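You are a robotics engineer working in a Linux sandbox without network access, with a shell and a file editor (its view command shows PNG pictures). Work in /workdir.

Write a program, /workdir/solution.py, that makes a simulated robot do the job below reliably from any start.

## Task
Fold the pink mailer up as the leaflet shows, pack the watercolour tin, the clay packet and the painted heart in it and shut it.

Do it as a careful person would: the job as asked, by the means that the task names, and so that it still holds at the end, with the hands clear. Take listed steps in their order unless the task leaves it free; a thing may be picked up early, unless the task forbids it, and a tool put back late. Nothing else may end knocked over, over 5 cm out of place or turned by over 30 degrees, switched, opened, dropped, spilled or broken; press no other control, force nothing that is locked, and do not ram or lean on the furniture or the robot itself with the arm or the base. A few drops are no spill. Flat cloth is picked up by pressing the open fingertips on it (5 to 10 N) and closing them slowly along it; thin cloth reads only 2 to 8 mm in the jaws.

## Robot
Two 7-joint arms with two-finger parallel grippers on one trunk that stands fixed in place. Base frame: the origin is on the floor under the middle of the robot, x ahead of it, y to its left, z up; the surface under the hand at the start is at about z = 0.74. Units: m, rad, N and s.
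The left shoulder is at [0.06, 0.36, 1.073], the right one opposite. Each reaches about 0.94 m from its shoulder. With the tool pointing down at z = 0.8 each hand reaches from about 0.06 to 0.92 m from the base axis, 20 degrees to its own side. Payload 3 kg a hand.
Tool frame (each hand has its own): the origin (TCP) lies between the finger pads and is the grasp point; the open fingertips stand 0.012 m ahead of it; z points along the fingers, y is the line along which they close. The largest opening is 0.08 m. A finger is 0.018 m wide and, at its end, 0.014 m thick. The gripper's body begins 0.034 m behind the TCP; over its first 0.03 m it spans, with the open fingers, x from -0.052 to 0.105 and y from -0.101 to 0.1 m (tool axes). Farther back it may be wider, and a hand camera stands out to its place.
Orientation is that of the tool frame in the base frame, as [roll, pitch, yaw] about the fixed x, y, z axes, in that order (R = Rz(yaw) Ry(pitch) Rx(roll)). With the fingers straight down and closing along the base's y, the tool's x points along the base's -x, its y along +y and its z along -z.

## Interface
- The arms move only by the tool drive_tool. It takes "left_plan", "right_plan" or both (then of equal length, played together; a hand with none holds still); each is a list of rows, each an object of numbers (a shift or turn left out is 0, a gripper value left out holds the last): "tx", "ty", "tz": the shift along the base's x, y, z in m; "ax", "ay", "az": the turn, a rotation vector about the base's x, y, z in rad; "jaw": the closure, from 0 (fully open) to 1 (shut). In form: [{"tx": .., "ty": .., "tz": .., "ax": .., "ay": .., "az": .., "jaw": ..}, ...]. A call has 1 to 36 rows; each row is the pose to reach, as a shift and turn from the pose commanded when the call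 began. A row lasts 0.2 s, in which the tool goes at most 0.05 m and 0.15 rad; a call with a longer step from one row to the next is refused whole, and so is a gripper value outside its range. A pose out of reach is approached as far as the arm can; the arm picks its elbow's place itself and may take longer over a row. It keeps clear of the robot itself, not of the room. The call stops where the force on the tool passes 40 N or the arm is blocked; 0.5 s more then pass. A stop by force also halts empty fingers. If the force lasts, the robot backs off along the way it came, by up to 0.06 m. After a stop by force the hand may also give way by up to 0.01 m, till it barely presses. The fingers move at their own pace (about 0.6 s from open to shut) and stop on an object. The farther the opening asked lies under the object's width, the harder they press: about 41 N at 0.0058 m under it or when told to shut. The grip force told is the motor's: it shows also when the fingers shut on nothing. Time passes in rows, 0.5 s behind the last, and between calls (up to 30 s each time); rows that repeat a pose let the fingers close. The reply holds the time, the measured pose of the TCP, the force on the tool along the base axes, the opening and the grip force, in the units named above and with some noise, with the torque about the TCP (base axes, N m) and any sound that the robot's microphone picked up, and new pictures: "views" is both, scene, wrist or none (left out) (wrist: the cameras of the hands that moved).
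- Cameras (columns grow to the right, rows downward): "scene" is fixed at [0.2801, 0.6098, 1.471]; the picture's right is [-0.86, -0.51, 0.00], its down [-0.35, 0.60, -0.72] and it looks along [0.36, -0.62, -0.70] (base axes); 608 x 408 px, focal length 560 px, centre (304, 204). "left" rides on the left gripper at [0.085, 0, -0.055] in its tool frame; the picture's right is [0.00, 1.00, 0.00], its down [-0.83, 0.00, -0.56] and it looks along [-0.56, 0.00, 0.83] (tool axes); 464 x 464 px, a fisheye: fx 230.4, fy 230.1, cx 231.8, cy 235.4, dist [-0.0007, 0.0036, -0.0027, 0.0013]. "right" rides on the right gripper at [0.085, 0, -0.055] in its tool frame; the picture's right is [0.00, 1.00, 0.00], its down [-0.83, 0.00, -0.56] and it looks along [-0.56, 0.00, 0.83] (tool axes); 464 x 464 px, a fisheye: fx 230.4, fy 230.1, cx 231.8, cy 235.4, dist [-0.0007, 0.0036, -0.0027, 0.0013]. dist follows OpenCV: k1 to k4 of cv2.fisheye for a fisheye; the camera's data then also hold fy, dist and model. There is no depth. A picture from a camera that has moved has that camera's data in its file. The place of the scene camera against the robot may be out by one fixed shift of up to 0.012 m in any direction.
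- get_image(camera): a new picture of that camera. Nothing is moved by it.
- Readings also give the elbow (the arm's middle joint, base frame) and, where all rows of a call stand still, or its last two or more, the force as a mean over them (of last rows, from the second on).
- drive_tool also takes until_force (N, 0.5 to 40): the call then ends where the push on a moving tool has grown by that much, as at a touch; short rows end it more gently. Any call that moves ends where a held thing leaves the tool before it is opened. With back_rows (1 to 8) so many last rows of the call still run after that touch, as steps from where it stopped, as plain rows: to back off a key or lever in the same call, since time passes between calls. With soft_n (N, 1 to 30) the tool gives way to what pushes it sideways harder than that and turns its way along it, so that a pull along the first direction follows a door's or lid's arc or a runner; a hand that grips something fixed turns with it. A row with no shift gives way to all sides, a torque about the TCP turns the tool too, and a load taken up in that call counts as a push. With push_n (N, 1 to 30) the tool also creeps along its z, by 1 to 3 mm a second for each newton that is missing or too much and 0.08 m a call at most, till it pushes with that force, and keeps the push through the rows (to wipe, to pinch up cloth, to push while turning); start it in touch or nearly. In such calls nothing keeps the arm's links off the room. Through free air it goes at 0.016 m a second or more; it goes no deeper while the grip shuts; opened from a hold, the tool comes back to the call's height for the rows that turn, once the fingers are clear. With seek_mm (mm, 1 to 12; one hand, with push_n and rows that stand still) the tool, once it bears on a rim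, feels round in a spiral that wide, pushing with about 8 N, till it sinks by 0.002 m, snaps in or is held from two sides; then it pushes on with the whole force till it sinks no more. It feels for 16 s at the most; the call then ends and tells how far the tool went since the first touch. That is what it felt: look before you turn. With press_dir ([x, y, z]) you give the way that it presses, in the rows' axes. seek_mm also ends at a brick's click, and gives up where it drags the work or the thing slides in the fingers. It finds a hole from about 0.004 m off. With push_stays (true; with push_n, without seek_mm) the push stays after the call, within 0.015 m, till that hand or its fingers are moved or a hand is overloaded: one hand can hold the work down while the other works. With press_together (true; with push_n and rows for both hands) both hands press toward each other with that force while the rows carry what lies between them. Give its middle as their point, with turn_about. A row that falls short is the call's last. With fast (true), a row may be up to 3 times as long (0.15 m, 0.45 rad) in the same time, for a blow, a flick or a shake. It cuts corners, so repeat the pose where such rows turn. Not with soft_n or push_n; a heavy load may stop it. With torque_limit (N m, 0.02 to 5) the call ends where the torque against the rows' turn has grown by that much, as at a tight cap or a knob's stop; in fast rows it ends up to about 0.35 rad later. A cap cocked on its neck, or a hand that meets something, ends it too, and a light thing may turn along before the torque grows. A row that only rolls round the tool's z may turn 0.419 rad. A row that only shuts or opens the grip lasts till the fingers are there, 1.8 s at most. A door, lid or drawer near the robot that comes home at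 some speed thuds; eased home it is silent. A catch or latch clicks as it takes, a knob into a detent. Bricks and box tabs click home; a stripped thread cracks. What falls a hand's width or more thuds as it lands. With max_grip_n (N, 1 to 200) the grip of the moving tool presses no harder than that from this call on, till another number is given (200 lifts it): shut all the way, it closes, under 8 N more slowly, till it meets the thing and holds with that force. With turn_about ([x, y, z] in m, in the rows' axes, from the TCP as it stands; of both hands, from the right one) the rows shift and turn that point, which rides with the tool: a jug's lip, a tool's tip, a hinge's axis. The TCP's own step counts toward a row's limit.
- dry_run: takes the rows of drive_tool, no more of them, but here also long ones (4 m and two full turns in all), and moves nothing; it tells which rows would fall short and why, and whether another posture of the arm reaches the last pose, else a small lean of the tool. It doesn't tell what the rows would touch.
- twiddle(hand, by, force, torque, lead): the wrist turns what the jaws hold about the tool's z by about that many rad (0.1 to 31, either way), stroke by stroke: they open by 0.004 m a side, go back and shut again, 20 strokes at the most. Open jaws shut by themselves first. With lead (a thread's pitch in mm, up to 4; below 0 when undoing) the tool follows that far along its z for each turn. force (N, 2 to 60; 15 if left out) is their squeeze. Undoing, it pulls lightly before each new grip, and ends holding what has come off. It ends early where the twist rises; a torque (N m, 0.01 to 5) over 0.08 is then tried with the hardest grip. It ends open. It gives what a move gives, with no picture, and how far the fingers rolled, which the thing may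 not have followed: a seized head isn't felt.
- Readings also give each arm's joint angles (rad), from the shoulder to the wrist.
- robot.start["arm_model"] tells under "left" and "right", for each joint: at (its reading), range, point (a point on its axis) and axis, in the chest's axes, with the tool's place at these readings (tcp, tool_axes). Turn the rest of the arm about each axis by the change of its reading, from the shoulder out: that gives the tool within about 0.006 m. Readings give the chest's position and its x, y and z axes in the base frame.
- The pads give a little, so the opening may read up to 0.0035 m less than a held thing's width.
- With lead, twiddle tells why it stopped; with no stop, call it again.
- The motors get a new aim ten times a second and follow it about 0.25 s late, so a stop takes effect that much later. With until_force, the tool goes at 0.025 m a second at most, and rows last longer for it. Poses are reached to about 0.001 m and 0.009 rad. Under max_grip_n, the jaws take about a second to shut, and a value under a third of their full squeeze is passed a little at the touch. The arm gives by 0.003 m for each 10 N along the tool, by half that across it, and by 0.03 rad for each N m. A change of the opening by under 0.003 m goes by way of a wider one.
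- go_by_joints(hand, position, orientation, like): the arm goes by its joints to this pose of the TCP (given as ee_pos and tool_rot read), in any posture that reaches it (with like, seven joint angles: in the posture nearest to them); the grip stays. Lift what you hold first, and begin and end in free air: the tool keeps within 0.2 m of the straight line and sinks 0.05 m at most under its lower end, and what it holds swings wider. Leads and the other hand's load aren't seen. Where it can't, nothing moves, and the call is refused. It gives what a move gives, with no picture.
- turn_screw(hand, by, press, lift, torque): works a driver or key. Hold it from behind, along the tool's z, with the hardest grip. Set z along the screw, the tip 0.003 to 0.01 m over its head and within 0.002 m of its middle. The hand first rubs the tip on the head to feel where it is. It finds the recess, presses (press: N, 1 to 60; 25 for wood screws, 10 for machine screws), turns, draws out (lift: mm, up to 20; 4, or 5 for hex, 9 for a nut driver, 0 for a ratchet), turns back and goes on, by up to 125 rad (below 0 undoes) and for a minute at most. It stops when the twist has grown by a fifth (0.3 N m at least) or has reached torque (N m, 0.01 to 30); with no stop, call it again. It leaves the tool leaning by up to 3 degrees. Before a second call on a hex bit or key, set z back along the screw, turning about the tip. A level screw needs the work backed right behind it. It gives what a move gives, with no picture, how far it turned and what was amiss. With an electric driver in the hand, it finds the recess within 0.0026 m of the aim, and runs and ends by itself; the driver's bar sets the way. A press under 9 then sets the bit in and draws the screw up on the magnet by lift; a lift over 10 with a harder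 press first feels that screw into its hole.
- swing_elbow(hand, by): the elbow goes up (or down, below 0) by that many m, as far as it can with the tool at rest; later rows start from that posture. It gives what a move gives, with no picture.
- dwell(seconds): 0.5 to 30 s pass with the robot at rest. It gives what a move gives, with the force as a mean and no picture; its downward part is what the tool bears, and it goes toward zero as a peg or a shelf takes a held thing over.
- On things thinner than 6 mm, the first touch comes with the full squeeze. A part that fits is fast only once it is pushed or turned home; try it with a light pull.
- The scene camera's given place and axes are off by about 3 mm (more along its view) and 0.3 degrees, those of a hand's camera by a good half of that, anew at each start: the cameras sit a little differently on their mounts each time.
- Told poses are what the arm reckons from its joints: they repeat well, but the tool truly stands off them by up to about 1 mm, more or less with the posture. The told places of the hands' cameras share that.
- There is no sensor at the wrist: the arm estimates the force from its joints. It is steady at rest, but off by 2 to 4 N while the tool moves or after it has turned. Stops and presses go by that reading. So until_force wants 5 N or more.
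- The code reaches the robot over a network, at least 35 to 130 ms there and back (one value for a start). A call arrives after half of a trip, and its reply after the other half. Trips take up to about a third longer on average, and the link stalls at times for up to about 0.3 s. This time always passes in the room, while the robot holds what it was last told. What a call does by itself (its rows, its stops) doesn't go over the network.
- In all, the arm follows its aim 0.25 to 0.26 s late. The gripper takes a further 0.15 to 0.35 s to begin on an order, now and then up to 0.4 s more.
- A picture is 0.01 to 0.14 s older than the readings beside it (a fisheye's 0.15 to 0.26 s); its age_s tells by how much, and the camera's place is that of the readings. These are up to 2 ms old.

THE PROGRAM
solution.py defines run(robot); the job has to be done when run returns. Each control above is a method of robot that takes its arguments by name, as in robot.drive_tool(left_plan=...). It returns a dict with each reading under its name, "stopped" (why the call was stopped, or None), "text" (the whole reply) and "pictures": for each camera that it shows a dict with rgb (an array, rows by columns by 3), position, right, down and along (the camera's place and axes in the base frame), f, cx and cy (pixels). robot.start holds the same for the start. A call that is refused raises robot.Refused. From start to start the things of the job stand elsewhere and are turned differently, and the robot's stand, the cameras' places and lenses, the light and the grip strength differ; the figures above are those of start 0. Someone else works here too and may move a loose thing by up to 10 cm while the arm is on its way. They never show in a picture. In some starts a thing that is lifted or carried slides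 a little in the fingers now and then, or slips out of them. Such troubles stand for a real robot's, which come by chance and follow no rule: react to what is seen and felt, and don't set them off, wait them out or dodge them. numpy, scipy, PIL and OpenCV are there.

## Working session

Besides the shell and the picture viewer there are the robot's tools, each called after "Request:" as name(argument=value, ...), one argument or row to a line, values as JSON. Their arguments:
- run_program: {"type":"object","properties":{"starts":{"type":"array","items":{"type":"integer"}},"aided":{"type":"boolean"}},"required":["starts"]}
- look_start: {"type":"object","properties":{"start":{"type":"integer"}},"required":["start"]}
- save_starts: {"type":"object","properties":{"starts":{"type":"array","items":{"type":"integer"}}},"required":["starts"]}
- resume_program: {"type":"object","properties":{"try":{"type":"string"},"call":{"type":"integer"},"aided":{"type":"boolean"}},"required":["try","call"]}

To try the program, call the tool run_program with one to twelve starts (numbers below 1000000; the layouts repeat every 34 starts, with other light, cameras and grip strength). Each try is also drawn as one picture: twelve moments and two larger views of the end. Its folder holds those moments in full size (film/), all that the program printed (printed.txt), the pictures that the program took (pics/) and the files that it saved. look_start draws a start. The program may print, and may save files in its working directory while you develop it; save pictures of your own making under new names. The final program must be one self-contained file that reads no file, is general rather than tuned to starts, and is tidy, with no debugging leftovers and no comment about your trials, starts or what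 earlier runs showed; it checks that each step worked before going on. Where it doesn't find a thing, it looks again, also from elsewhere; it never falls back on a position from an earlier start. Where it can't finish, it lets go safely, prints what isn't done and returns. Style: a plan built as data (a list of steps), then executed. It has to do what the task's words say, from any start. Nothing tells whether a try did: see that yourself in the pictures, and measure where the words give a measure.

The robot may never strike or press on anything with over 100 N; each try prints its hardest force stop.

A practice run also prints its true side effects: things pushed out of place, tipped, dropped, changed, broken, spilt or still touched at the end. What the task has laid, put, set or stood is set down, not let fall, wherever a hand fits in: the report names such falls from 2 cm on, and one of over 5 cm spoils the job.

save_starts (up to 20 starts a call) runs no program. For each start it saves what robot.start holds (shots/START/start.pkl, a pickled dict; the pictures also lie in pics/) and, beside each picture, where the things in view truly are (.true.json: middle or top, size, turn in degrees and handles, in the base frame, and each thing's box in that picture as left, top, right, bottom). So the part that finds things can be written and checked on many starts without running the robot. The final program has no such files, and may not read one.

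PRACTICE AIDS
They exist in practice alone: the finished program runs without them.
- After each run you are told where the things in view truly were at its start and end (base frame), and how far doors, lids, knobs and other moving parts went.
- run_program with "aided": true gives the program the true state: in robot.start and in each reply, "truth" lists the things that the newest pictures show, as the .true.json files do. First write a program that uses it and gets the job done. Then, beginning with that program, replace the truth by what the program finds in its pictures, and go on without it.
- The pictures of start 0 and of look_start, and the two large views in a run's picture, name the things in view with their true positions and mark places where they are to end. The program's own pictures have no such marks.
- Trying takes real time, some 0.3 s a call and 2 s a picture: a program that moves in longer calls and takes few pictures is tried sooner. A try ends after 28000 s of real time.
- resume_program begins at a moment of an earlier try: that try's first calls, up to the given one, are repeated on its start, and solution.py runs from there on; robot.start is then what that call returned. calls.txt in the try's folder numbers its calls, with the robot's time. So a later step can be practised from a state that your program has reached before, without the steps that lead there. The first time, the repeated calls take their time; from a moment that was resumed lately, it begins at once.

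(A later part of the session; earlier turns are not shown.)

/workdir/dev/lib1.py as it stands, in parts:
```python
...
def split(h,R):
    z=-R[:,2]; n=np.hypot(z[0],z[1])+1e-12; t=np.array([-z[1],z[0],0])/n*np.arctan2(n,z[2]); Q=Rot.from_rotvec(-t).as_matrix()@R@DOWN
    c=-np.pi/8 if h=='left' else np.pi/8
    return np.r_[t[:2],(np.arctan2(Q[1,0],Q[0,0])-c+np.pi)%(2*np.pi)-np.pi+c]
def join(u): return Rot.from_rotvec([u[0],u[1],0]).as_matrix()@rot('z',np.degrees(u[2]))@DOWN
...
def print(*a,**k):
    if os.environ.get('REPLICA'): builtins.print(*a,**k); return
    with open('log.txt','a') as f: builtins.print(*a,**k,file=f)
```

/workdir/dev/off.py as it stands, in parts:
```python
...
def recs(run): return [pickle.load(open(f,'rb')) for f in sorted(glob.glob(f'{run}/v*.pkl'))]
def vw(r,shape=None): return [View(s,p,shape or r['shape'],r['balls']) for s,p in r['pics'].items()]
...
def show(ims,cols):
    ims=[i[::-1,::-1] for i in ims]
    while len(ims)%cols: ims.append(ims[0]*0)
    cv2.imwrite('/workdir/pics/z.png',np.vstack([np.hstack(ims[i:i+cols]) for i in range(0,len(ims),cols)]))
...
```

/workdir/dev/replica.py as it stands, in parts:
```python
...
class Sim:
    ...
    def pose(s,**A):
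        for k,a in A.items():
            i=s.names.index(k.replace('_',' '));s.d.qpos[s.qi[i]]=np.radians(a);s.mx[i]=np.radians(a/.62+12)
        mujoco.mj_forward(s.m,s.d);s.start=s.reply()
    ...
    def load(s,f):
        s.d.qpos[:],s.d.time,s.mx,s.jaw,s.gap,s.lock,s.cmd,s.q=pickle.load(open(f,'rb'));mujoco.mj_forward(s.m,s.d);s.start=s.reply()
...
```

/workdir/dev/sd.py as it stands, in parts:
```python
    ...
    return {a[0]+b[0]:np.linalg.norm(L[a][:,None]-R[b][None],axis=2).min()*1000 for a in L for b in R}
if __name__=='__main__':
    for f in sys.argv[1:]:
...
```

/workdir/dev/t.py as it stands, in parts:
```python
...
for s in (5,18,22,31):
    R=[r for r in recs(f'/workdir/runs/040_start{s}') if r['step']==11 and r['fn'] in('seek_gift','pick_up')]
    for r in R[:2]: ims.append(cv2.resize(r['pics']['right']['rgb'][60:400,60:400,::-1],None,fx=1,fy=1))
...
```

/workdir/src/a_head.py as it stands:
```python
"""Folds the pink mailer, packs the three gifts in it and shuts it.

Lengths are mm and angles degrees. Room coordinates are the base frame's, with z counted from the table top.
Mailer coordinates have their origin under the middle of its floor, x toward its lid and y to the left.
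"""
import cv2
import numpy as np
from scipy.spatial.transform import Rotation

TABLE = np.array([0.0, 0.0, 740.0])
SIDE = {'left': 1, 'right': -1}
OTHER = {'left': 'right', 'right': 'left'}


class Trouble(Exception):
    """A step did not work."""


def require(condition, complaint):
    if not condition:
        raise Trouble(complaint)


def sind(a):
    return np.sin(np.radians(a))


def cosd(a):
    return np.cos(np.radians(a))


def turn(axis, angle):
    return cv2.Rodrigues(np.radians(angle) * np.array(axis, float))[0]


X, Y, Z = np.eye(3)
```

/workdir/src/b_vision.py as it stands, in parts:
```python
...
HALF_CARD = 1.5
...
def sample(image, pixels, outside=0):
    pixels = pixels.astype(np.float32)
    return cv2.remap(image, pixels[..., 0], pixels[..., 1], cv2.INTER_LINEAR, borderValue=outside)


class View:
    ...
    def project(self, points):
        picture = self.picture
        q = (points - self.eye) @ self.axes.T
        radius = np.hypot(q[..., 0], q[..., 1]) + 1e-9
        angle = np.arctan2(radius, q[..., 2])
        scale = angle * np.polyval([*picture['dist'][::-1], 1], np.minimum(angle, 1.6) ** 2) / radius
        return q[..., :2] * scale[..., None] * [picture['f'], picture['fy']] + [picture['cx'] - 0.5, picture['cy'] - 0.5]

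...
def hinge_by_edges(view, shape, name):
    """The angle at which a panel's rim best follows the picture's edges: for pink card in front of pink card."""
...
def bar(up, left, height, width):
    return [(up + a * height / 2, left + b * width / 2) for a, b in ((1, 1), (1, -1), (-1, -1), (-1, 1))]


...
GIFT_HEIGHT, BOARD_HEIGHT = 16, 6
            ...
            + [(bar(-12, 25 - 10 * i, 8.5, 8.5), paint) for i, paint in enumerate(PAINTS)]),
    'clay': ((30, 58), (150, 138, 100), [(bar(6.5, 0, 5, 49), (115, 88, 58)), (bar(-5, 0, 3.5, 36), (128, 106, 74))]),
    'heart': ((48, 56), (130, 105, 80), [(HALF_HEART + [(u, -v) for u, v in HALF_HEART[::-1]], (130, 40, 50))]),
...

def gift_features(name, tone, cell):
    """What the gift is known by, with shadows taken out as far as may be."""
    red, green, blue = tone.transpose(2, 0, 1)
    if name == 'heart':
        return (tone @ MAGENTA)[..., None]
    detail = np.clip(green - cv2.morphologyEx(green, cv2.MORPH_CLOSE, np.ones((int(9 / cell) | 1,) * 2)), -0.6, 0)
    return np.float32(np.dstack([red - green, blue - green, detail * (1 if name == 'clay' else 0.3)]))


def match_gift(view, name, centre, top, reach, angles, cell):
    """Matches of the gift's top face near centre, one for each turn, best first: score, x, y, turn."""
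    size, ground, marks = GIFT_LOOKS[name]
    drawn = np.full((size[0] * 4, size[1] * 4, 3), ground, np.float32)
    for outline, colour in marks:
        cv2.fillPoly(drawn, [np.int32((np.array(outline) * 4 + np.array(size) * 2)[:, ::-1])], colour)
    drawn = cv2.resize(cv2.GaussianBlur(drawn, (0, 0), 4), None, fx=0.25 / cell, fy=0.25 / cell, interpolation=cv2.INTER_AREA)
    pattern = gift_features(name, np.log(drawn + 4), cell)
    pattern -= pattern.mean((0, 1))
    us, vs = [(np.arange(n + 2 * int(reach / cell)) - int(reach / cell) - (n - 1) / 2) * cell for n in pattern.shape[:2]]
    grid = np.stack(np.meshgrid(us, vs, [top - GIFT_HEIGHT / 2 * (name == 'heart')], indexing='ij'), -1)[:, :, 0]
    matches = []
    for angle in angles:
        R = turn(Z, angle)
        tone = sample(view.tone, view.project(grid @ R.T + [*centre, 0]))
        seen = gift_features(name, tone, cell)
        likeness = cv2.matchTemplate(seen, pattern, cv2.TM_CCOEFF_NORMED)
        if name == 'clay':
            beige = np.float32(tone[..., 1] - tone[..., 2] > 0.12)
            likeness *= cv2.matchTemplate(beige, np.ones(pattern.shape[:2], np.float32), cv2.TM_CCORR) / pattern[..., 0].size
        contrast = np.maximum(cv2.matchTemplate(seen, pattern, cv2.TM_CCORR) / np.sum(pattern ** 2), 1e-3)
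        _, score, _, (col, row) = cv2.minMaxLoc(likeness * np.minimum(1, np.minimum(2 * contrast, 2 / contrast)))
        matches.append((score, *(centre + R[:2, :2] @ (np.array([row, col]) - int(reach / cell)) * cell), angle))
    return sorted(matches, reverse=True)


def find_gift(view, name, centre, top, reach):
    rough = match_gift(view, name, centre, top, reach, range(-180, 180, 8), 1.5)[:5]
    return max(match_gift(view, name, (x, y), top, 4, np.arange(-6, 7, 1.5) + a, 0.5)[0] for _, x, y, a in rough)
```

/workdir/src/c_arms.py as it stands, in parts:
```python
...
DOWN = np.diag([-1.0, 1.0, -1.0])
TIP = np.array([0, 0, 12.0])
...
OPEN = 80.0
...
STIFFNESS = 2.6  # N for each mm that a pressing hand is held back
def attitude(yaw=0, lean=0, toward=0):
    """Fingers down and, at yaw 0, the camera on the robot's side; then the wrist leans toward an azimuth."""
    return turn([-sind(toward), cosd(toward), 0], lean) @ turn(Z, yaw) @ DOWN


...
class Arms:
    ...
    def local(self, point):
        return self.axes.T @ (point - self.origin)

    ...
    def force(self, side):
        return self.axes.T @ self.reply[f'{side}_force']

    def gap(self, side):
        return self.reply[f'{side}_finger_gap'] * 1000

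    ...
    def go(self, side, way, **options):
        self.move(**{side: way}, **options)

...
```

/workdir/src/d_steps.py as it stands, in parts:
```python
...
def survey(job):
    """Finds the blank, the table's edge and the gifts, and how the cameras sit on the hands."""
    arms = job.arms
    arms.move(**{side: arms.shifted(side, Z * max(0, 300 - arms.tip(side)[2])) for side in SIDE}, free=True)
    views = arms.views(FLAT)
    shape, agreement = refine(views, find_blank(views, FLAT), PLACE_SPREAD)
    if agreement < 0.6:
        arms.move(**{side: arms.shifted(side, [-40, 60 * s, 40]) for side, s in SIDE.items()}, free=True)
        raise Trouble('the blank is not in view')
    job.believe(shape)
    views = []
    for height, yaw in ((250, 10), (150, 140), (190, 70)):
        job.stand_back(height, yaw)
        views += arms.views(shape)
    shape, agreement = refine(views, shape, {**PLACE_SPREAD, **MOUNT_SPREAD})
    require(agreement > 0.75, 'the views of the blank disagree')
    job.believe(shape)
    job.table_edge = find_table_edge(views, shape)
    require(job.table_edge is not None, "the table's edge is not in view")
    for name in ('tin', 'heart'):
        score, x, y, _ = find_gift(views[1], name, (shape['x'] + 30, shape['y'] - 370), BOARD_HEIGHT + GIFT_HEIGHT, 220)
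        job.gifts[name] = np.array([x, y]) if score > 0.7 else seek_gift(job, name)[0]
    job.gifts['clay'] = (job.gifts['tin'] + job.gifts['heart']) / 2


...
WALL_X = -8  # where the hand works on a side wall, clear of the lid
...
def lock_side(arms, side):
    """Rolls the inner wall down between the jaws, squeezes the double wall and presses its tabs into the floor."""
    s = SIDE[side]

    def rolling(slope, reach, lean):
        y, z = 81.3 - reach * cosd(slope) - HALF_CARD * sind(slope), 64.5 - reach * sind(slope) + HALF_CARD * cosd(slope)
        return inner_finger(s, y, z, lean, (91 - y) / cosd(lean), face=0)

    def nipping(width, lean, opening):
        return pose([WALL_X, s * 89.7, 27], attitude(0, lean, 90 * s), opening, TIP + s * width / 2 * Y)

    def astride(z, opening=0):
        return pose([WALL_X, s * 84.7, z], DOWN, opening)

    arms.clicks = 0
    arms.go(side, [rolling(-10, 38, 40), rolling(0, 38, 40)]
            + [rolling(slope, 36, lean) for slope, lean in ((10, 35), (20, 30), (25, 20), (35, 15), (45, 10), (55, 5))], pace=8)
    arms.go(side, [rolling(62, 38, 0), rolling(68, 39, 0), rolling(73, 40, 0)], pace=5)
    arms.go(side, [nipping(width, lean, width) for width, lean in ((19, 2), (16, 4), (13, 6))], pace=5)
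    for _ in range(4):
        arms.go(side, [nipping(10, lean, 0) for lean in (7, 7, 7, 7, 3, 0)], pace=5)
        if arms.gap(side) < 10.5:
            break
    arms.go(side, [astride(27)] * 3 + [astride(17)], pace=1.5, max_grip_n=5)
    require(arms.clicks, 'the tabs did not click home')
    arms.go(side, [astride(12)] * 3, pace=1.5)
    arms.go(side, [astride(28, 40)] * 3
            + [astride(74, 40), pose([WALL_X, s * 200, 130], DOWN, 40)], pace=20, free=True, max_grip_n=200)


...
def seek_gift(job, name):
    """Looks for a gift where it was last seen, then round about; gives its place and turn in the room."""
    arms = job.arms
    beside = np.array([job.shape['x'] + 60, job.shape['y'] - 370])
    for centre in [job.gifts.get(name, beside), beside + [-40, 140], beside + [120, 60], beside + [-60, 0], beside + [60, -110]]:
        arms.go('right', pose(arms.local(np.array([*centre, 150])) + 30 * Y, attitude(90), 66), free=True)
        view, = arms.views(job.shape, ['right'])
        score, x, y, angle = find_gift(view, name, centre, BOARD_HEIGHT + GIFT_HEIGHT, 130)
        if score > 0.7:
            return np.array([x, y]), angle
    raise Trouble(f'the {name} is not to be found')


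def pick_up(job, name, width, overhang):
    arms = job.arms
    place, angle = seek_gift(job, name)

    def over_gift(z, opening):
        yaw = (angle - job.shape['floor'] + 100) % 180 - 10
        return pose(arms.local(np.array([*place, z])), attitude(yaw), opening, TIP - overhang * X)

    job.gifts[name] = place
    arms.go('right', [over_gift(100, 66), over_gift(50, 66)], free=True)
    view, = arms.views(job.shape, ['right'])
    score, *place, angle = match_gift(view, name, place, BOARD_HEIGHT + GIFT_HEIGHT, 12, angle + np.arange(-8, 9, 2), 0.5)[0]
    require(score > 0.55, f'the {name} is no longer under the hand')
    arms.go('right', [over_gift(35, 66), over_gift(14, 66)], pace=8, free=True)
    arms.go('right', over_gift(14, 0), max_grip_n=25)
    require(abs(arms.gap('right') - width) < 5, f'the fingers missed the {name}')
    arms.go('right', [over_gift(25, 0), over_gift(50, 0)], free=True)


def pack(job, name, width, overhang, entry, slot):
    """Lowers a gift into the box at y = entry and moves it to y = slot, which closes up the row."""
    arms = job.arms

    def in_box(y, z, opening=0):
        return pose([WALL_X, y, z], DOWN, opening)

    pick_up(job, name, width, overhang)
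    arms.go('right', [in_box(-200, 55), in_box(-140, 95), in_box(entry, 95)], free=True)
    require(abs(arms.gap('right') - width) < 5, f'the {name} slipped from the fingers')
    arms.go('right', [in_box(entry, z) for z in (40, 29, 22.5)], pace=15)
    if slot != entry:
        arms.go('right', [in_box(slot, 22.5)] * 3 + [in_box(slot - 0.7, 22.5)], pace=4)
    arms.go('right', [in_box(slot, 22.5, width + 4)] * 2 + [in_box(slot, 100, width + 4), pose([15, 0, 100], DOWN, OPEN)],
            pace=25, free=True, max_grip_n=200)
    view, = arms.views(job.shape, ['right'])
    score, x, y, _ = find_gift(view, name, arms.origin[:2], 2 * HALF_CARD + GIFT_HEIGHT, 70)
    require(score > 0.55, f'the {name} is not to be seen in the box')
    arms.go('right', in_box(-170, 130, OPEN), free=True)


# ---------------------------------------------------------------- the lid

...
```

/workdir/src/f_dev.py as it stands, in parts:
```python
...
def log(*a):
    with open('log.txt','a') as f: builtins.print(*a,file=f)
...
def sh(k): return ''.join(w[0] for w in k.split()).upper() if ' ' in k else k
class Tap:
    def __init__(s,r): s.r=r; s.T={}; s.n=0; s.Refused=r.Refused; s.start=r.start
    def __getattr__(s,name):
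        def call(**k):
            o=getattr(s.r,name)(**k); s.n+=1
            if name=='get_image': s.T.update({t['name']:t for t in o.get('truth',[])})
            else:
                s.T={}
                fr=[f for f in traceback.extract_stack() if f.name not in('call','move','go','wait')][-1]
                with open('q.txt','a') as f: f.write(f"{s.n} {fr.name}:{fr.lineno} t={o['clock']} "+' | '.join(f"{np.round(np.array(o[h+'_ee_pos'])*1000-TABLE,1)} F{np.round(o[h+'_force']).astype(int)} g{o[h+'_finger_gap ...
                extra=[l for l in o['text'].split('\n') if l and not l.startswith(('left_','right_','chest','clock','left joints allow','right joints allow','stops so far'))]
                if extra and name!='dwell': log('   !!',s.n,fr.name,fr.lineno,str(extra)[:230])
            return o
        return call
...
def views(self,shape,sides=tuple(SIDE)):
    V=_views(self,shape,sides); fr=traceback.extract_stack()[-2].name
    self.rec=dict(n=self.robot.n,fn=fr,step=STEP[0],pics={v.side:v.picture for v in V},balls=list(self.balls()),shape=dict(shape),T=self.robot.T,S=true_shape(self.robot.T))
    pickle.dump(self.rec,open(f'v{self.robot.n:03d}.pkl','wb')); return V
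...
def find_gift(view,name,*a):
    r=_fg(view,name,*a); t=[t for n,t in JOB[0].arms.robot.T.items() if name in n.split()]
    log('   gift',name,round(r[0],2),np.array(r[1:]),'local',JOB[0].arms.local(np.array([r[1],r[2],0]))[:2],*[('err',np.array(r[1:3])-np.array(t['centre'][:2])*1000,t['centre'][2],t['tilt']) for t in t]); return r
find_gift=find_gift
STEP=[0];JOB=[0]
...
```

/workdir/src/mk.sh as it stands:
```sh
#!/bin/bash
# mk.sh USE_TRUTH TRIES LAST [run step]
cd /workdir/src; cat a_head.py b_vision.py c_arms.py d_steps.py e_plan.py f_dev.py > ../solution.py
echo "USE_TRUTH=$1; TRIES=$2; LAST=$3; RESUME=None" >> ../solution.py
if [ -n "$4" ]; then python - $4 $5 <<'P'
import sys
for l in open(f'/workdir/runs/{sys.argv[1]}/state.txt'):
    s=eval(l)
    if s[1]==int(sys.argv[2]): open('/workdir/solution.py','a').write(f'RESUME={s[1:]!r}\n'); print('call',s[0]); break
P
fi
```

View /workdir/pics/z.png

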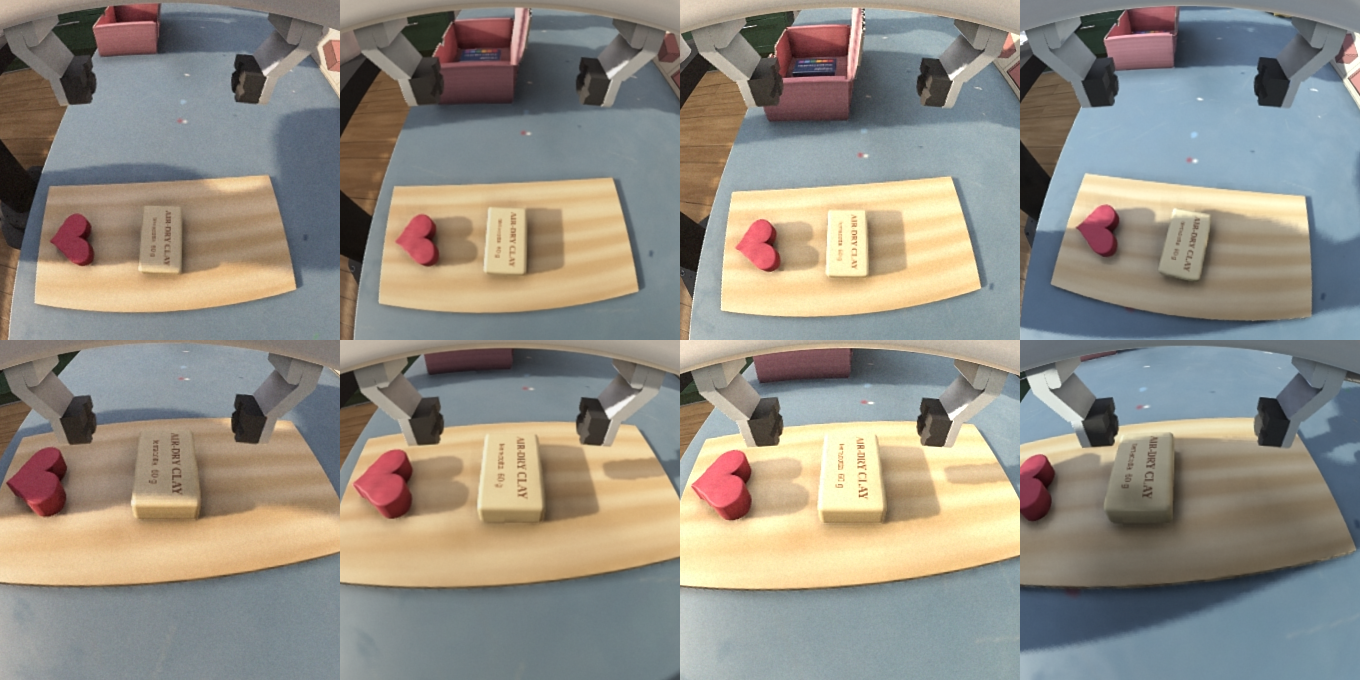

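```bash
cd /workdir; cat dev/g3.py | head -30; cat > dev/g4.py <<'E'
from off import *
from multiprocessing import Pool
def one(a):
    f,name=a; r=pickle.load(open(f,'rb')); t=[t for n,t in r['T'].items() if name in n.split()]
    if r['fn'] not in('seek_gift','pick_up','pack') : return
    v,=vw(r); c=(v.eye+v.axes[2]*v.eye[2]/-v.axes[2][2])[:2]*.5+v.eye[:2]*.5
    p=np.array(t[0]['centre'])*1000-TABLE if t else np.array([0,0,0]); inbox=r['fn']=='pack'
    top=19 if inbox else 22; here=np.linalg.norm(p[:2]-c)<110
    rough=match_gift(v,name,c,top,70 if inbox else 130,range(-180,180,8),ROUGH)
    fine=lambda L:[match_gift(v,name,(x,y),top,4,np.arange(-6,7,1.5)+a,0.5)[0] for _,x,y,a in L]
    d=lambda m:np.linalg.norm(np.array(m[1:3])-p[:2])
    good=[m for m in fine(rough[:5]) if d(m)<5]; bad=[m for m in fine([m for m in rough if d(m)>10][:4]) if d(m)>5]
    return (f"{f[-21:-4].replace('_start','s')} {r['fn'][:4]} "+(f"{max(good)[0]:.2f}(e{d(max(good)):.1f})" if good else 'MISS' if here else '-')+f" {max(bad)[0] if bad else 0:.2f}")
ROUGH=globals().get('ROUGH',1.5)
if __name__=='__main__':
    for name in sys.argv[1].split(','):
        print(name,' | '.join(x for x in Pool(2).map(one,[(f,name) for g in sys.argv[2:] for f in sorted(glob.glob(f'/workdir/runs/{g}/v*.pkl'))]) if x))
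E
cd dev; time python g4.py clay '040*'
```

```text
import pickle,json,time,glob
for f in('a_head','b_vision'): exec(open(f'/workdir/src/{f}.py').read())
for s in range(34):
    st=pickle.load(open(f'/workdir/shots/{s}/start.pkl','rb')); T={t['name']:t for c in('left','right','scene') for t in json.load(open(f'/workdir/shots/{s}/pics/000_{c}.true.json'))['things']}
    v=View('right',st['pictures']['right'],FLAT); o=f'{s:2d}';t0=time.time(); m=np.array(T['pink mailer']['centre'][:2])*1000
    for n,N in(('tin','watercolour tin'),('clay','clay packet'),('heart','painted heart')):
        if N not in T: continue
        c=np.array(T[N]['centre'])*1000; q,x,y,a=find_gift(v,n,m+[30,-370],22,220)
        o+=f" | d{np.linalg.norm(v.eye-c+TABLE):.0f} {q:.2f} {x-c[0]:4.0f} {y-c[1]:4.0f} {(a-T[N]['yaw'])%180-90:4.0f}"
    print(o,round(time.time()-t0,1))
clay /040s18/v191 seek 0.89(e1.3) 0.74 | /040s18/v194 pick 0.72(e1.7) 0.63 | /040s18/v202 pack - 0.13 | /040s18/v211 seek 0.86(e1.3) 0.72 | /040s18/v214 pick 0.82(e1.2) 0.54 | /040s22/v196 seek 0.86(e1.5) 0.70 | /040s22/v199 pick 0.71(e1.6) 0.56 | /040s22/v207 pack - 0.11 | /040s22/v216 seek 0.83(e1.8) 0.70 | /040s22/v219 pick 0.76(e1.5) 0.54 | /040s22/v228 pack 0.78(e1.9) 0.17 | /040s22/v237 seek - 0.22 | /040s22/v240 pick - 0.25 | /040s22/v248 pack 0.80(e1.9) 0.17 | /040s31/v024 seek 0.69(e1.8) 0.61 | /040s31/v190 seek MISS 0.37 | /040s31/v193 pick MISS 0.39 | /040s31/v201 pack - 0.18 | /040s31/v210 seek 0.72(e1.8) 0.74 | /040s31/v213 pick MISS 0.73 | s/040s5/v185 seek 0.86(e1.0) 0.68 | s/040s5/v188 pick 0.68(e2.8) 0.55 | s/040s5/v196 pack - 0.11 | s/040s5/v206 seek 0.85(e0.9) 0.70 | s/040s5/v209 pick 0.79(e1.0) 0.52
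real	0m21.617s
user	0m36.224s
sys	0m0.475s
```

```bash
cd /workdir/dev && cat > t.py <<'E'
from off import *
ims=[]
for s in (5,18,22,31):
    R=[r for r in recs(f'/workdir/runs/040_start{s}') if r['step'] in(10,11) and r['fn'] in('seek_gift','pick_up')]
    for r in R:
        v,=vw(r); t=r['T']['clay packet']; c=np.array(t['centre'])*1000-TABLE; c[2]=22
        g=np.stack(np.meshgrid(np.arange(-28,28,.4),np.arange(-42,42,.4),[0],indexing='ij'),-1)[:,:,0]
        im=sample(v.rgb,v.project(g@turn(Z,t['yaw']+90).T+c)); ims.append(np.uint8(im)[...,::-1]); T=np.log(im+4)
        f=lambda a:np.round([a[0]-a[1],a[1]-a[2]],2).tolist()+[round(np.exp(a[1]))]
        print(s,r['n'],'pk %.2f %.2f %d'%tuple(f(T[35:45,50:160].mean((0,1)))),'wood %.2f %.2f %d'%tuple(f(T[:12].mean((0,1)))))
show(ims,4)
E
python t.py
```

```text
5 185 pk 0.11 0.17 151 wood 0.15 0.19 140
5 188 pk 0.11 0.16 157 wood 0.15 0.18 142
5 206 pk 0.11 0.16 152 wood 0.16 0.19 140
5 209 pk 0.11 0.16 151 wood 0.14 0.16 143
18 191 pk 0.07 0.22 221 wood 0.16 0.27 171
18 194 pk 0.07 0.22 215 wood 0.16 0.27 159
18 211 pk 0.08 0.24 210 wood 0.17 0.29 172
18 214 pk 0.09 0.25 213 wood 0.16 0.28 180
22 196 pk 0.06 0.21 235 wood 0.14 0.26 188
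22 199 pk 0.00 0.21 257 wood 0.12 0.25 200
22 216 pk 0.01 0.23 256 wood 0.13 0.28 214
22 219 pk 0.00 0.19 258 wood 0.08 0.26 231
31 190 pk 0.03 0.11 168 wood 0.07 0.14 160
31 193 pk 0.03 0.12 161 wood 0.07 0.15 161
31 210 pk 0.03 0.12 166 wood 0.07 0.14 153
31 213 pk 0.03 0.12 147 wood 0.06 0.10 104
```

View /workdir/pics/z.png

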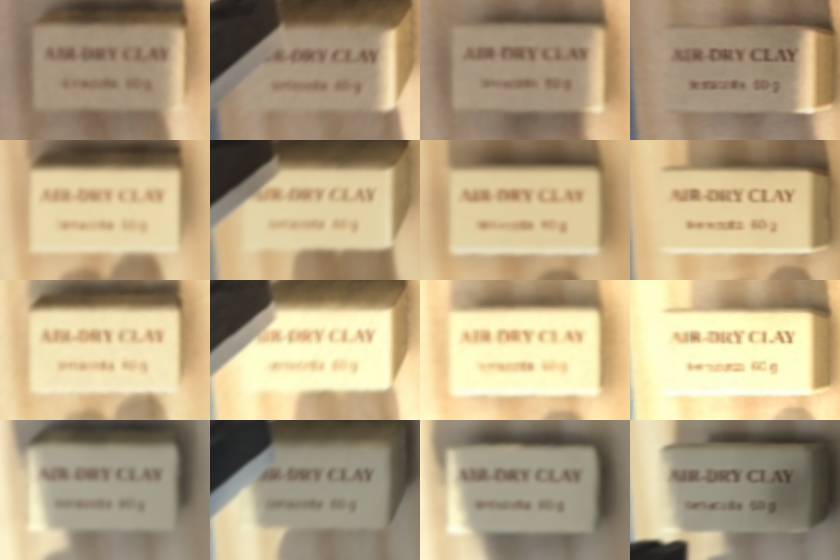

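```bash
cd /workdir && python - <<'E'
s=open('src/b_vision.py').read()
s=s.replace("""[(bar(6.5, 0, 5, 49), (115, 88, 58)), (bar(-5, 0, 3.5, 36), (128, 106, 74))]),""",
"""[(bar(6.2, left, 5, width), (115, 88, 58)) for left, width in ((19, 12), (3.5, 14), (-15.5, 19))]
             + [(bar(-5.6, left, 3, width), (126, 104, 72)) for left, width in ((6.5, 22), (-12.5, 10))]),""")
s=s.replace("""    detail = np.clip(green - cv2.morphologyEx(green, cv2.MORPH_CLOSE, np.ones((int(9 / cell) | 1,) * 2)), -0.6, 0)
    return np.float32(np.dstack([red - green, blue - green, detail * (1 if name == 'clay' else 0.3)]))
""","""    ground = cv2.morphologyEx(green, cv2.MORPH_CLOSE, np.ones((int(9 / cell) | 1,) * 2))
    ink = np.clip(ground - green, 0, 0.6)
    if name == 'tin':
        return np.dstack([red - green, blue - green, 0.3 * ink])
    return np.float32(np.dstack([2 * (red - green), blue - green, ink, 3 * np.gradient(ground, cell, axis=0)]))
""")
s=s.replace("tone[..., 2] > 0.12)","tone[..., 2] > 0.02)")
open('src/b_vision.py','w').write(s)
E
cd dev; time python g4.py clay,tin,heart '040*' | sed 's/[s/]*040s//g'; python g3.py | cut -d'|' -f3 | tr -s ' ' | tr '\n' '|'
```

```text
clay 18/v191 seek 0.90(e0.8) 0.38 | 18/v194 pick 0.62(e1.4) 0.39 | 18/v202 pack - 0.16 | 18/v211 seek 0.87(e0.8) 0.41 | 18/v214 pick 0.83(e0.5) 0.30 | 22/v196 seek 0.89(e1.0) 0.42 | 22/v199 pick 0.58(e1.4) 0.42 | 22/v207 pack - 0.10 | 22/v216 seek 0.86(e1.3) 0.37 | 22/v219 pick 0.82(e1.5) 0.34 | 22/v228 pack 0.77(e1.2) 0.15 | 22/v237 seek - 0.29 | 22/v240 pick - 0.28 | 22/v248 pack 0.80(e1.3) 0.16 | 31/v024 seek 0.85(e1.6) 0.47 | 31/v190 seek 0.86(e1.4) 0.44 | 31/v193 pick 0.41(e0.2) 0.40 | 31/v201 pack - 0.18 | 31/v210 seek 0.87(e1.5) 0.54 | 31/v213 pick 0.78(e1.4) 0.58 | 5/v185 seek 0.87(e0.9) 0.43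 | 5/v188 pick 0.42(e2.2) 0.40 | 5/v196 pack - 0.12 | 5/v206 seek 0.86(e0.8) 0.46 | 5/v209 pick 0.81(e0.5) 0.41
tin 18/v191 seek 0.96(e1.3) 0.39 | 18/v194 pick 0.92(e0.6) 0.42 | 18/v202 pack 0.89(e1.7) 0.37 | 18/v211 seek - 0.29 | 18/v214 pick - 0.30 | 22/v196 seek 0.96(e0.9) 0.39 | 22/v199 pick 0.90(e0.7) 0.39 | 22/v207 pack 0.89(e1.1) 0.35 | 22/v216 seek - 0.28 | 22/v219 pick - 0.30 | 22/v228 pack 0.92(e1.3) 0.30 | 22/v237 seek - 0.32 | 22/v240 pick - 0.30 | 22/v248 pack 0.93(e1.0) 0.33 | 31/v024 seek 0.97(e1.8) 0.34 | 31/v190 seek 0.96(e1.8) 0.38 | 31/v193 pick 0.94(e1.0) 0.41 | 31/v201 pack 0.87(e2.2) 0.34 | 31/v210 seek - 0.33 | 31/v213 pick - 0.39 | 5/v185 seek 0.94(e1.2) 0.32 | 5/v188 pick 0.89(e0.9) 0.36 | 5/v196 pack 0.90(e2.8) 0.49 | 5/v206 seek - 0.36 | 5/v209 pick - 0.30
heart 18/v191 seek - 0.73 | 18/v194 pick - 0.76 | 18/v202 pack - 0.43 | 18/v211 seek 0.90(e2.0) 0.76 | 18/v214 pick MISS 0.80 | 22/v196 seek - 0.76 | 22/v199 pick - 0.74 | 22/v207 pack - 0.42 | 22/v216 seek 0.90(e1.0) 0.75 | 22/v219 pick MISS 0.79 | 22/v228 pack - 0.45 | 22/v237 seek 0.96(e1.4) 0.71 | 22/v240 pick 0.82(e4.9) 0.70 | 22/v248 pack 0.86(e0.4) 0.71 | 31/v024 seek 0.92(e2.6) 0.75 | 31/v190 seek - 0.80 | 31/v193 pick - 0.71 | 31/v201 pack - 0.31 | 31/v210 seek 0.91(e2.3) 0.75 | 31/v213 pick - 0.83 | 5/v185 seek - 0.76 | 5/v188 pick - 0.69 | 5/v196 pack - 0.34 | 5/v206 seek 0.90(e0.5) 0.73 | 5/v209 pick MISS 0.80
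 d377 0.76 -1 3 0 | d342 0.80 -1 -1 0 | d300 0.86 -0 1 0 | d288 0.85 1 0 -0 | d375 0.76 0 1 0 | d416 0.63 2 -0 0 | d380 0.77 3 3 0 | d411 0.37 -4 -2 -1 | d395 0.80 -0 -1 -1 | d348 0.59 -1 -0 -0 | d364 0.63 3 -0 -1 | d386 0.56 2 -0 -0 | d382 0.74 1 1 0 | d456 0.55 -3 0 1 | d365 0.67 -3 -1 0 | d320 0.69 1 2 0 | d363 0.79 -1 -1 0 | d340 0.68 1 -1 0 | d312 0.84 1 -1 -1 | d387 0.66 -2 -3 0 | d342 0.85 -2 1 0 | d297 0.88 -1 1 0 | d386 0.82 -1 0 0 | d332 0.75 -0 -2 0 | d434 0.32 2 -2 0 | d359 0.76 -0 2 0 | d292 0.84 -3 0 -1 | d292 0.82 -1 -3 1 | d420 0.79 -1 1 0 | d325 0.66 3 3 0 | d352 0.65 -1 1 0 | d398 0.74 -2 3 -0 | d396 0.55 -1 1 -0 | d431 0.50 -1 2 -0 |
real	1m0.997s
user	1m36.176s
sys	0m1.162s
```

```bash
cd /workdir && for s in 5 18 22 31; do echo == $s; grep -E "lock_side:(80[2-9]|810)" runs/040_start$s/q.txt | sed 's/ Q .*//' | awk -F'|' '{ if (NR<=4 && $0 !~ /XX/) {split($1,a," "); print a[1],a[2],$2} else print $1}' | tr -s ' ' | sed 's/lock_side://; s/t=[0-9.]* //' | tr '\n' ';'; echo; done; cat > dev/t.py <<'E'
from off import *
for s in (5,18,22,31):
    R=recs(f'/workdir/runs/040_start{s}')
    print(s,[(r['step'],r['S'].get('right top'),r['S'].get('left top')) for r in R if r['fn']=='look' and r['step'] in (7,8,10)])
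    for r in R:
        if r['fn']=='fold_ears':
            v,=vw(r); print('  ears',[(hinge_by_edges(v,r['shape'],e),r['S'].get(e)) for e in (f'{v.side} front ear',f'{v.side} back ear')])
E
cd dev; python t.py
```

```text
== 5
148 802 [561.8 33. 39.8] F[0 0 4] g9.0;149 805 [561.9 33.3 32.7] F[ 0 1 12] g9.6;150 807 [562.1 33.4 32.4] F[-4 -4 21] g9.6;151 808 [562.6 -82.5 142.1] F[0 2 1] g40.6;173 802 [561.1 202.3 40.7] F[0 1 3] g9.0 ;174 805 [560.7 202.4 33.1] F[-2 3 10] g9.6 ;175 807 [561.1 202.3 32.3] F[-6 5 21] g9.6 ;176 808 [559. 316.9 141.9] F[ 0 0 -1] g39.4 ;
== 18
148 802 [435.8 205.3 40.7] F[2 2 3] g8.8;149 805 [436.1 206.1 33.8] F[0 2 9] g9.5;150 807 [436.3 206.3 32.5] F[-1 -2 19] g9.5;151 808 [435.3 89.5 142.1] F[ 2 2 -2] g40.5;172 802 [435.6 375.8 39.6] F[ 2 1 -1] g8.8 ;173 805 [435.8 375.8 32.8] F[ 4 -1 11] g9.5 ;174 807 [436.1 375.8 32.1] F[ 0 0 23] g9.5 ;175 808 [433.5 491.3 141.8] F[ 1 0 -2] g40.5 ;
== 22
151 802 [485.9 240.1 40.1] F[-1 0 3] g8.7;152 805 [485.8 240.2 33.4] F[1 0 9] g9.5;153 807 [485.9 240.6 32.6] F[-2 -2 17] g9.5;154 808 [486.2 124.6 141. ] F[ 0 2 -1] g40.3;176 802 [481. 409.7 40.1] F[-2 2 5] g9.0 ;177 805 [481.6 409.6 32.5] F[0 0 9] g9.5 ;178 807 [481.9 409.5 31.8] F[-3 2 19] g9.5 ;179 808 [479. 524.4 141.7] F[ 0 0 -2] g40.6 ;
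== 31
154 802 [473.1 47.6 40.6] F[ 0 -1 6] g8.9;155 805 [472.8 47.1 33.2] F[-4 -2 13] g9.6;156 807 [473.2 47.5 32.7] F[-4 -5 21] g9.6;157 808 [472.6 -67.7 141.6] F[0 0 0] g40.3;178 802 [471.5 217.3 40.7] F[1 0 4] g9.2 ;179 805 [472.1 217.3 33. ] F[ 2 2 12] g9.6 ;180 807 [472.3 217.3 32.2] F[-3 3 25] g9.6 ;181 808 [469.6 332.6 142.3] F[2 0 1] g40.3 ;
5 [(7, 82.8, 0.5), (8, 82.9, 86.0), (10, 82.9, 86.0)]
  ears [(72, 75.1), (69, 74.5)]
  ears [(78, 76.8), (72, 75.5)]
18 [(7, 80.9, 0.5), (8, 81.1, 86.2), (10, 81.2, 86.1)]
  ears [(75, 76.0), (69, 72.5)]
  ears [(78, 76.4), (72, 74.9)]
22 [(7, 80.4, 0.5), (8, 80.5, 88.4), (10, 80.5, 88.1)]
  ears [(75, 75.2), (75, 74.0)]
  ears [(75, 76.3), (75, 74.3)]
31 [(7, 84.0, 0.4), (8, 84.1, 85.2), (10, 84.1, 85.2)]
  ears [(75, 74.4), (75, 71.8)]
  ears [(81, 77.3), (75, 75.2)]
```

View /workdir/runs/040_start22/film.png

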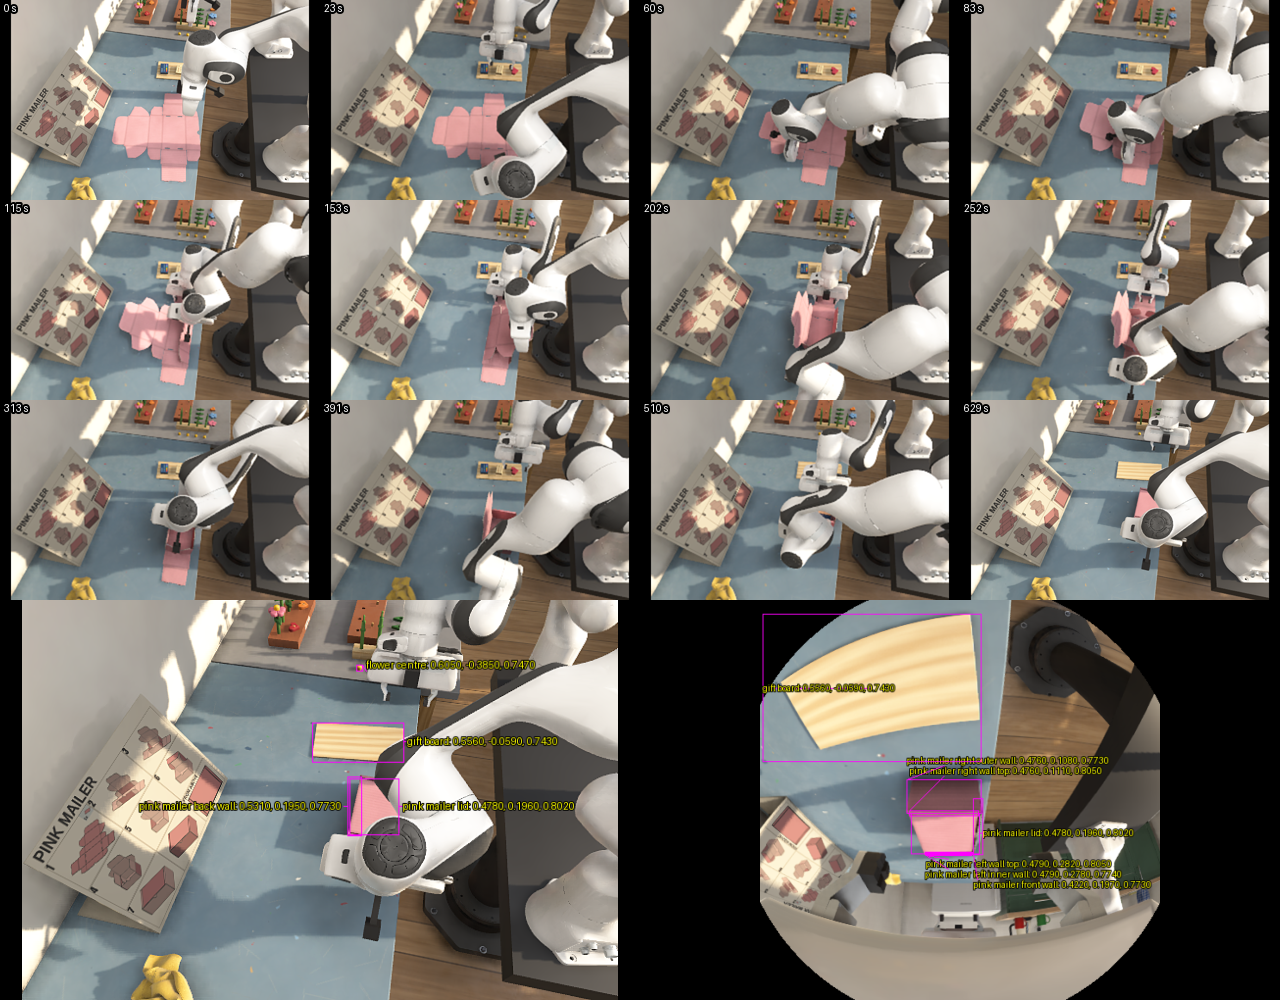

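```bash
cd /workdir && python - <<'E'
s=open('src/b_vision.py').read()
s=s.replace("""np.meshgrid(us, vs, [top - GIFT_HEIGHT / 2 * (name == 'heart')], indexing='ij')""","np.meshgrid(us, vs, [top], indexing='ij')")
s=s.replace("""        seen = gift_features(name, tone, cell)
""","""        seen = gift_features(name, tone, cell)
        if name == 'heart':  # its sides are as red as its top: keep what is red at the foot too
            seen = np.minimum(seen, gift_features(name, sample(view.tone, view.project(grid @ R.T + [*centre, -GIFT_HEIGHT])), cell))
""")
s=s.replace("""def find_gift(view""","""def ground_under(view, place):
    \"\"\"The height of what a gift lies on: the wooden board, or the blue table.\"\"\"
    ring = np.array([[place[0] + 45 * cosd(a), place[1] + 45 * sind(a), BOARD_HEIGHT] for a in range(0, 360, 10)])
    return BOARD_HEIGHT * (np.mean(sample(view.warm, view.project(ring[None])) > 0.05) > 0.55)


def find_gift(view""")
open('src/b_vision.py','w').write(s)
s=open('src/d_steps.py').read()
s=s.replace("""    arms.go(side, [astride(12)] * 3, pace=1.5)
""","""    arms.go(side, [astride(12)] * 3, pace=1.5)
    arms.go(side, [astride(12 - np.clip((29 - arms.force(side)[2]) / STIFFNESS, 0, 5))] * 15, pace=1)
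""")
a=s.index("def pick_up("); b=s.index("# ---------------------------------------------------------------- the lid")
s=s[:a]+'''def pick_up(job, name, width, overhang):
    """Takes a gift by its upper half, so that it hangs below the fingertips, which cannot reach the box's floor."""
    arms = job.arms
    place, angle, ground = seek_gift(job, name)

    def over_gift(z, opening):
        yaw = (angle - job.shape['floor'] + 100) % 180 - 10
        return pose(arms.local(np.array([*place, ground + z])), attitude(yaw), opening, TIP - overhang * X)

    job.gifts[name] = place
    arms.go('right', [over_gift(94, 66), over_gift(44, 66)], free=True)
    view, = arms.views(job.shape, ['right'])
    score, *place, angle = match_gift(view, name, place, ground + GIFT_HEIGHT, 12, angle + np.arange(-8, 9, 2), 0.5)[0]
    require(score > SURE[name], f'the {name} is no longer under the hand')
    arms.go('right', [over_gift(29, 66), over_gift(8, 66)], pace=8, free=True)
    arms.go('right', [over_gift(8, 0)] * 8, max_grip_n=25)
    require(abs(arms.gap('right') - width) < 5, f'the fingers missed the {name}')
    arms.go('right', [over_gift(19, 0), over_gift(44, 0)], free=True)


def is_in_box(job, name):
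    job.arms.go('right', pose([15, 0, 100], DOWN, OPEN), pace=25, free=True)
    view, = job.arms.views(job.shape, ['right'])
    return find_gift(view, name, job.arms.origin[:2], 2 * HALF_CARD + GIFT_HEIGHT, 70)[0] > SURE[name] - 0.1


def pack(job, name, width, overhang, entry, slot):
    """Lowers a gift into the box at y = entry and moves it to y = slot, which closes up the row."""
    arms = job.arms

    def in_box(y, z, opening=0):
        return pose([WALL_X, y, z], DOWN, opening)

    pick_up(job, name, width, overhang)
    arms.go('right', [in_box(-200, 55), in_box(-140, 95), in_box(entry, 95)], free=True)
    require(abs(arms.gap('right') - width) < 5, f'the {name} slipped from the fingers')
    arms.go('right', [in_box(entry, z) for z in (40, 29, 22.5)], pace=15)
    if slot != entry:
        arms.go('right', [in_box(slot, 22.5)] * 3 + [in_box(slot - 0.7, 22.5)], pace=4)
    arms.go('right', [in_box(slot, 22.5, width + 4)] * 2 + [in_box(slot, 100, width + 4)], pace=25, free=True, max_grip_n=200)
    require(is_in_box(job, name), f'the {name} is not to be seen in the box')
    arms.go('right', in_box(-170, 130, OPEN), free=True)


'''+s[b:]
s=s.replace("""        if score > 0.7:
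            return np.array([x, y]), angle
""","""        if score > SURE[name]:
            ground = ground_under(view, (x, y))
            _, x, y, angle = find_gift(view, name, (x, y), ground + GIFT_HEIGHT, 20)
            return np.array([x, y]), angle, ground
""").replace("np.array([x, y]) if score > 0.7 else","np.array([x, y]) if score > SURE[name] else")
open('src/d_steps.py','w').write(s)
s=open('src/b_vision.py').read()
s=s.replace("""

def gift_features""","""SURE = {'tin': 0.65, 'clay': 0.65, 'heart': 0.75}  # the least score of a true match


def gift_features""",1).replace("}\n\nSURE","}\nSURE")
open('src/b_vision.py','w').write(s)
s=open('src/f_dev.py').read()
s=s.replace("""    log('   gift',name,round(r[0],2),np.array(r[1:]),'local',JOB[0].arms.local(np.array([r[1],r[2],0]))[:2],*[('err',np.array(r[1:3])-np.array(t['centre'][:2])*1000,t['centre'][2],t['tilt']) for t in t]); return r""",
"""    if a[-1]!=20: log(f'   {name}={r[0]:.2f}',*[f"e{np.linalg.norm(np.array(r[1:3])-np.array(t['centre'][:2])*1000):.0f}"+(' @%.0f,%.0f,%.0f'%tuple(JOB[0].arms.local(np.array(t['centre'])*1000-TABLE)) if a[-1]==70 else '')+(f" tilt{t['tilt']}" if t['tilt']>2 else '') for t in t])
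    return r""")
s=s.replace("""            if name=='get_image': s.T.update({t['name']:t for t in o.get('truth',[])})
""","""            if name=='get_image':
                s.T.update({t['name']:t for t in o.get('truth',[])})
                for t in o.get('truth',[]):
                    if t['name'] in('pink mailer','watercolour tin','clay packet','painted heart','gift board'):
                        c=np.array(t['centre'])*1000; b=SEEN.get(t['name'],c); SEEN[t['name']]=c
                        if 12<np.linalg.norm(c-b)<(125 if 'mailer' not in t['name'] else 999) and not('mailer' in t['name'] and STEP[0] in(1,9)): log('   MOVED',s.n,t['name'],c-b)
""").replace("class Tap:","SEEN={}\nclass Tap:")
open('src/f_dev.py','w').write(s)
E
cat > dev/S.py <<'E'
"""Short digest of the last N tries' logs: only what is out of the ordinary."""
import sys,glob,re,os,time
runs=sorted(glob.glob('/workdir/runs/*'),key=lambda d:[int(x) for x in re.findall(r'\d+',os.path.basename(d))])
sel=[d for d in runs if os.path.basename(d).startswith(sys.argv[1] if len(sys.argv)>1 else os.path.basename(runs[-1])[:3])]
print(time.strftime('%H:%M'))
for d in sel:
    out=[];step=0;qs=[]
    for l in open(d+'/log.txt'):
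        m=re.match(r'(\d+) .* call=',l)
        if m: step=int(m[1]); continue
        l=l.strip()
        if l.startswith('fit'):
            q=float(l[6:10]); e=[abs(float(x)) for x in re.findall(r'\(([-+.\d]+)\)',l)]; qs.append(q)
            if q<.75 or e and (max(e[:2])>3 or e[2]>1): out.append(f'{step}:{l[:110]}')
            if step in(7,8): out+=re.findall(r'%sT=\d+/\d+'%'RL'[step-7],l)
            if step==17: out+=re.findall(r'lid=[\d/]+',l)
        elif l.startswith('edge'): pass
        elif re.match(r"!! \d+ lock_side \d+ \['heard: click, click'\]",l): pass
        elif re.match(r'(tin|clay|heart)=',l):
            m=re.match(r'\w+=([\d.]+)(?: e(\d+))?',l)
            if '@' in l or float(m[1])<.75 or int(m[2] or 0)>(3 if step else 9): out.append(l)
        else: out.append(f'{step}:{l[:170]}')
    print(os.path.basename(d),'|',' | '.join(out))
E
grep -n -B3 -A3 "^SURE" src/b_vision.py | cut -c1-100; cd dev; python g4.py heart '040_start22' | sed 's/[s/]*040s//g'; cat > t.py <<'E'
from off import *
for s in (5,18,22,31):
    for r in recs(f'/workdir/runs/040_start{s}'):
        if r['fn']=='seek_gift':
            v,=vw(r); o=[]
            for n in('watercolour tin','clay packet','painted heart'):
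                if n in r['T'] and r['T'][n]['centre'][2]>.753:
                    p=np.array(r['T'][n]['centre'])*1000; ring = np.array([[p[0] + 45 * cosd(a), p[1] + 45 * sind(a), 6] for a in range(0, 360, 10)]); w=sample(v.warm, v.project(ring[None])); o+=[f"{n[-5:]} {np.mean(w>.05):.2f} med{np.median(w):.2f} tab{np.median(sample(v.warm, v.project(ring[None]+[0,120,0]))):.2f}"]
            print(s,o)
E
python t.py
```

```text
260-             + [(bar(-5.6, left, 3, width), (126, 104, 72)) for left, width in ((6.5, 22), (-12.
261-    'heart': ((48, 56), (130, 105, 80), [(HALF_HEART + [(u, -v) for u, v in HALF_HEART[::-1]], (
262-}
263:SURE = {'tin': 0.65, 'clay': 0.65, 'heart': 0.75}  # the least score of a true match
264-
265-
266-def gift_features(name, tone, cell):
heart 22/v196 seek - 0.60 | 22/v199 pick 0.73(e2.8) 0.50 | 22/v207 pack - 0.38 | 22/v216 seek 0.98(e0.4) 0.71 | 22/v219 pick 0.96(e1.4) 0.75 | 22/v228 pack - 0.46 | 22/v237 seek 0.99(e0.5) 0.71 | 22/v240 pick 0.97(e0.5) 0.73 | 22/v248 pack 0.96(e0.8) 0.67
5 ['r tin 0.81 med0.36 tab-0.11', 'acket 1.00 med0.34 tab-0.11', 'heart 0.83 med0.31 tab-0.10']
5 ['acket 1.00 med0.36 tab-0.12', 'heart 0.83 med0.31 tab-0.12']
18 ['r tin 0.86 med0.41 tab-0.13', 'acket 1.00 med0.42 tab-0.12', 'heart 0.86 med0.38 tab-0.12']
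18 ['acket 1.00 med0.45 tab-0.13', 'heart 0.83 med0.43 tab-0.13']
22 ['r tin 0.83 med0.37 tab-0.13', 'acket 1.00 med0.40 tab-0.11', 'heart 0.89 med0.36 tab-0.11']
22 ['acket 1.00 med0.42 tab-0.13', 'heart 0.86 med0.37 tab-0.12']
22 ['heart 0.83 med0.38 tab-0.14']
31 ['r tin 0.75 med0.19 tab-0.28', 'acket 1.00 med0.23 tab-0.28', 'heart 0.83 med0.22 tab-0.27']
31 ['r tin 0.72 med0.18 tab-0.27', 'acket 1.00 med0.20 tab-0.27', 'heart 0.78 med0.22 tab-0.26']
31 ['acket 1.00 med0.24 tab-0.28', 'heart 0.81 med0.22 tab-0.27']
```

```bash
cd /workdir && python - <<'E'
s=open('src/b_vision.py').read()
s=s.replace("'heart': 0.75}","'heart': 0.8}")
s=s.replace("""    return BOARD_HEIGHT * (np.mean(sample(view.warm, view.project(ring[None])) > 0.05) > 0.55)
""","""    wooden = sample(view.warm, view.project(ring[None])) > np.percentile(view.warm[view.clear > 0], 25) + 0.25
    return BOARD_HEIGHT * (wooden.mean() > 0.55)
""")
open('src/b_vision.py','w').write(s)
E
src/mk.sh 0 3 17; python -c "import solution"
```

```text
(no output)
```

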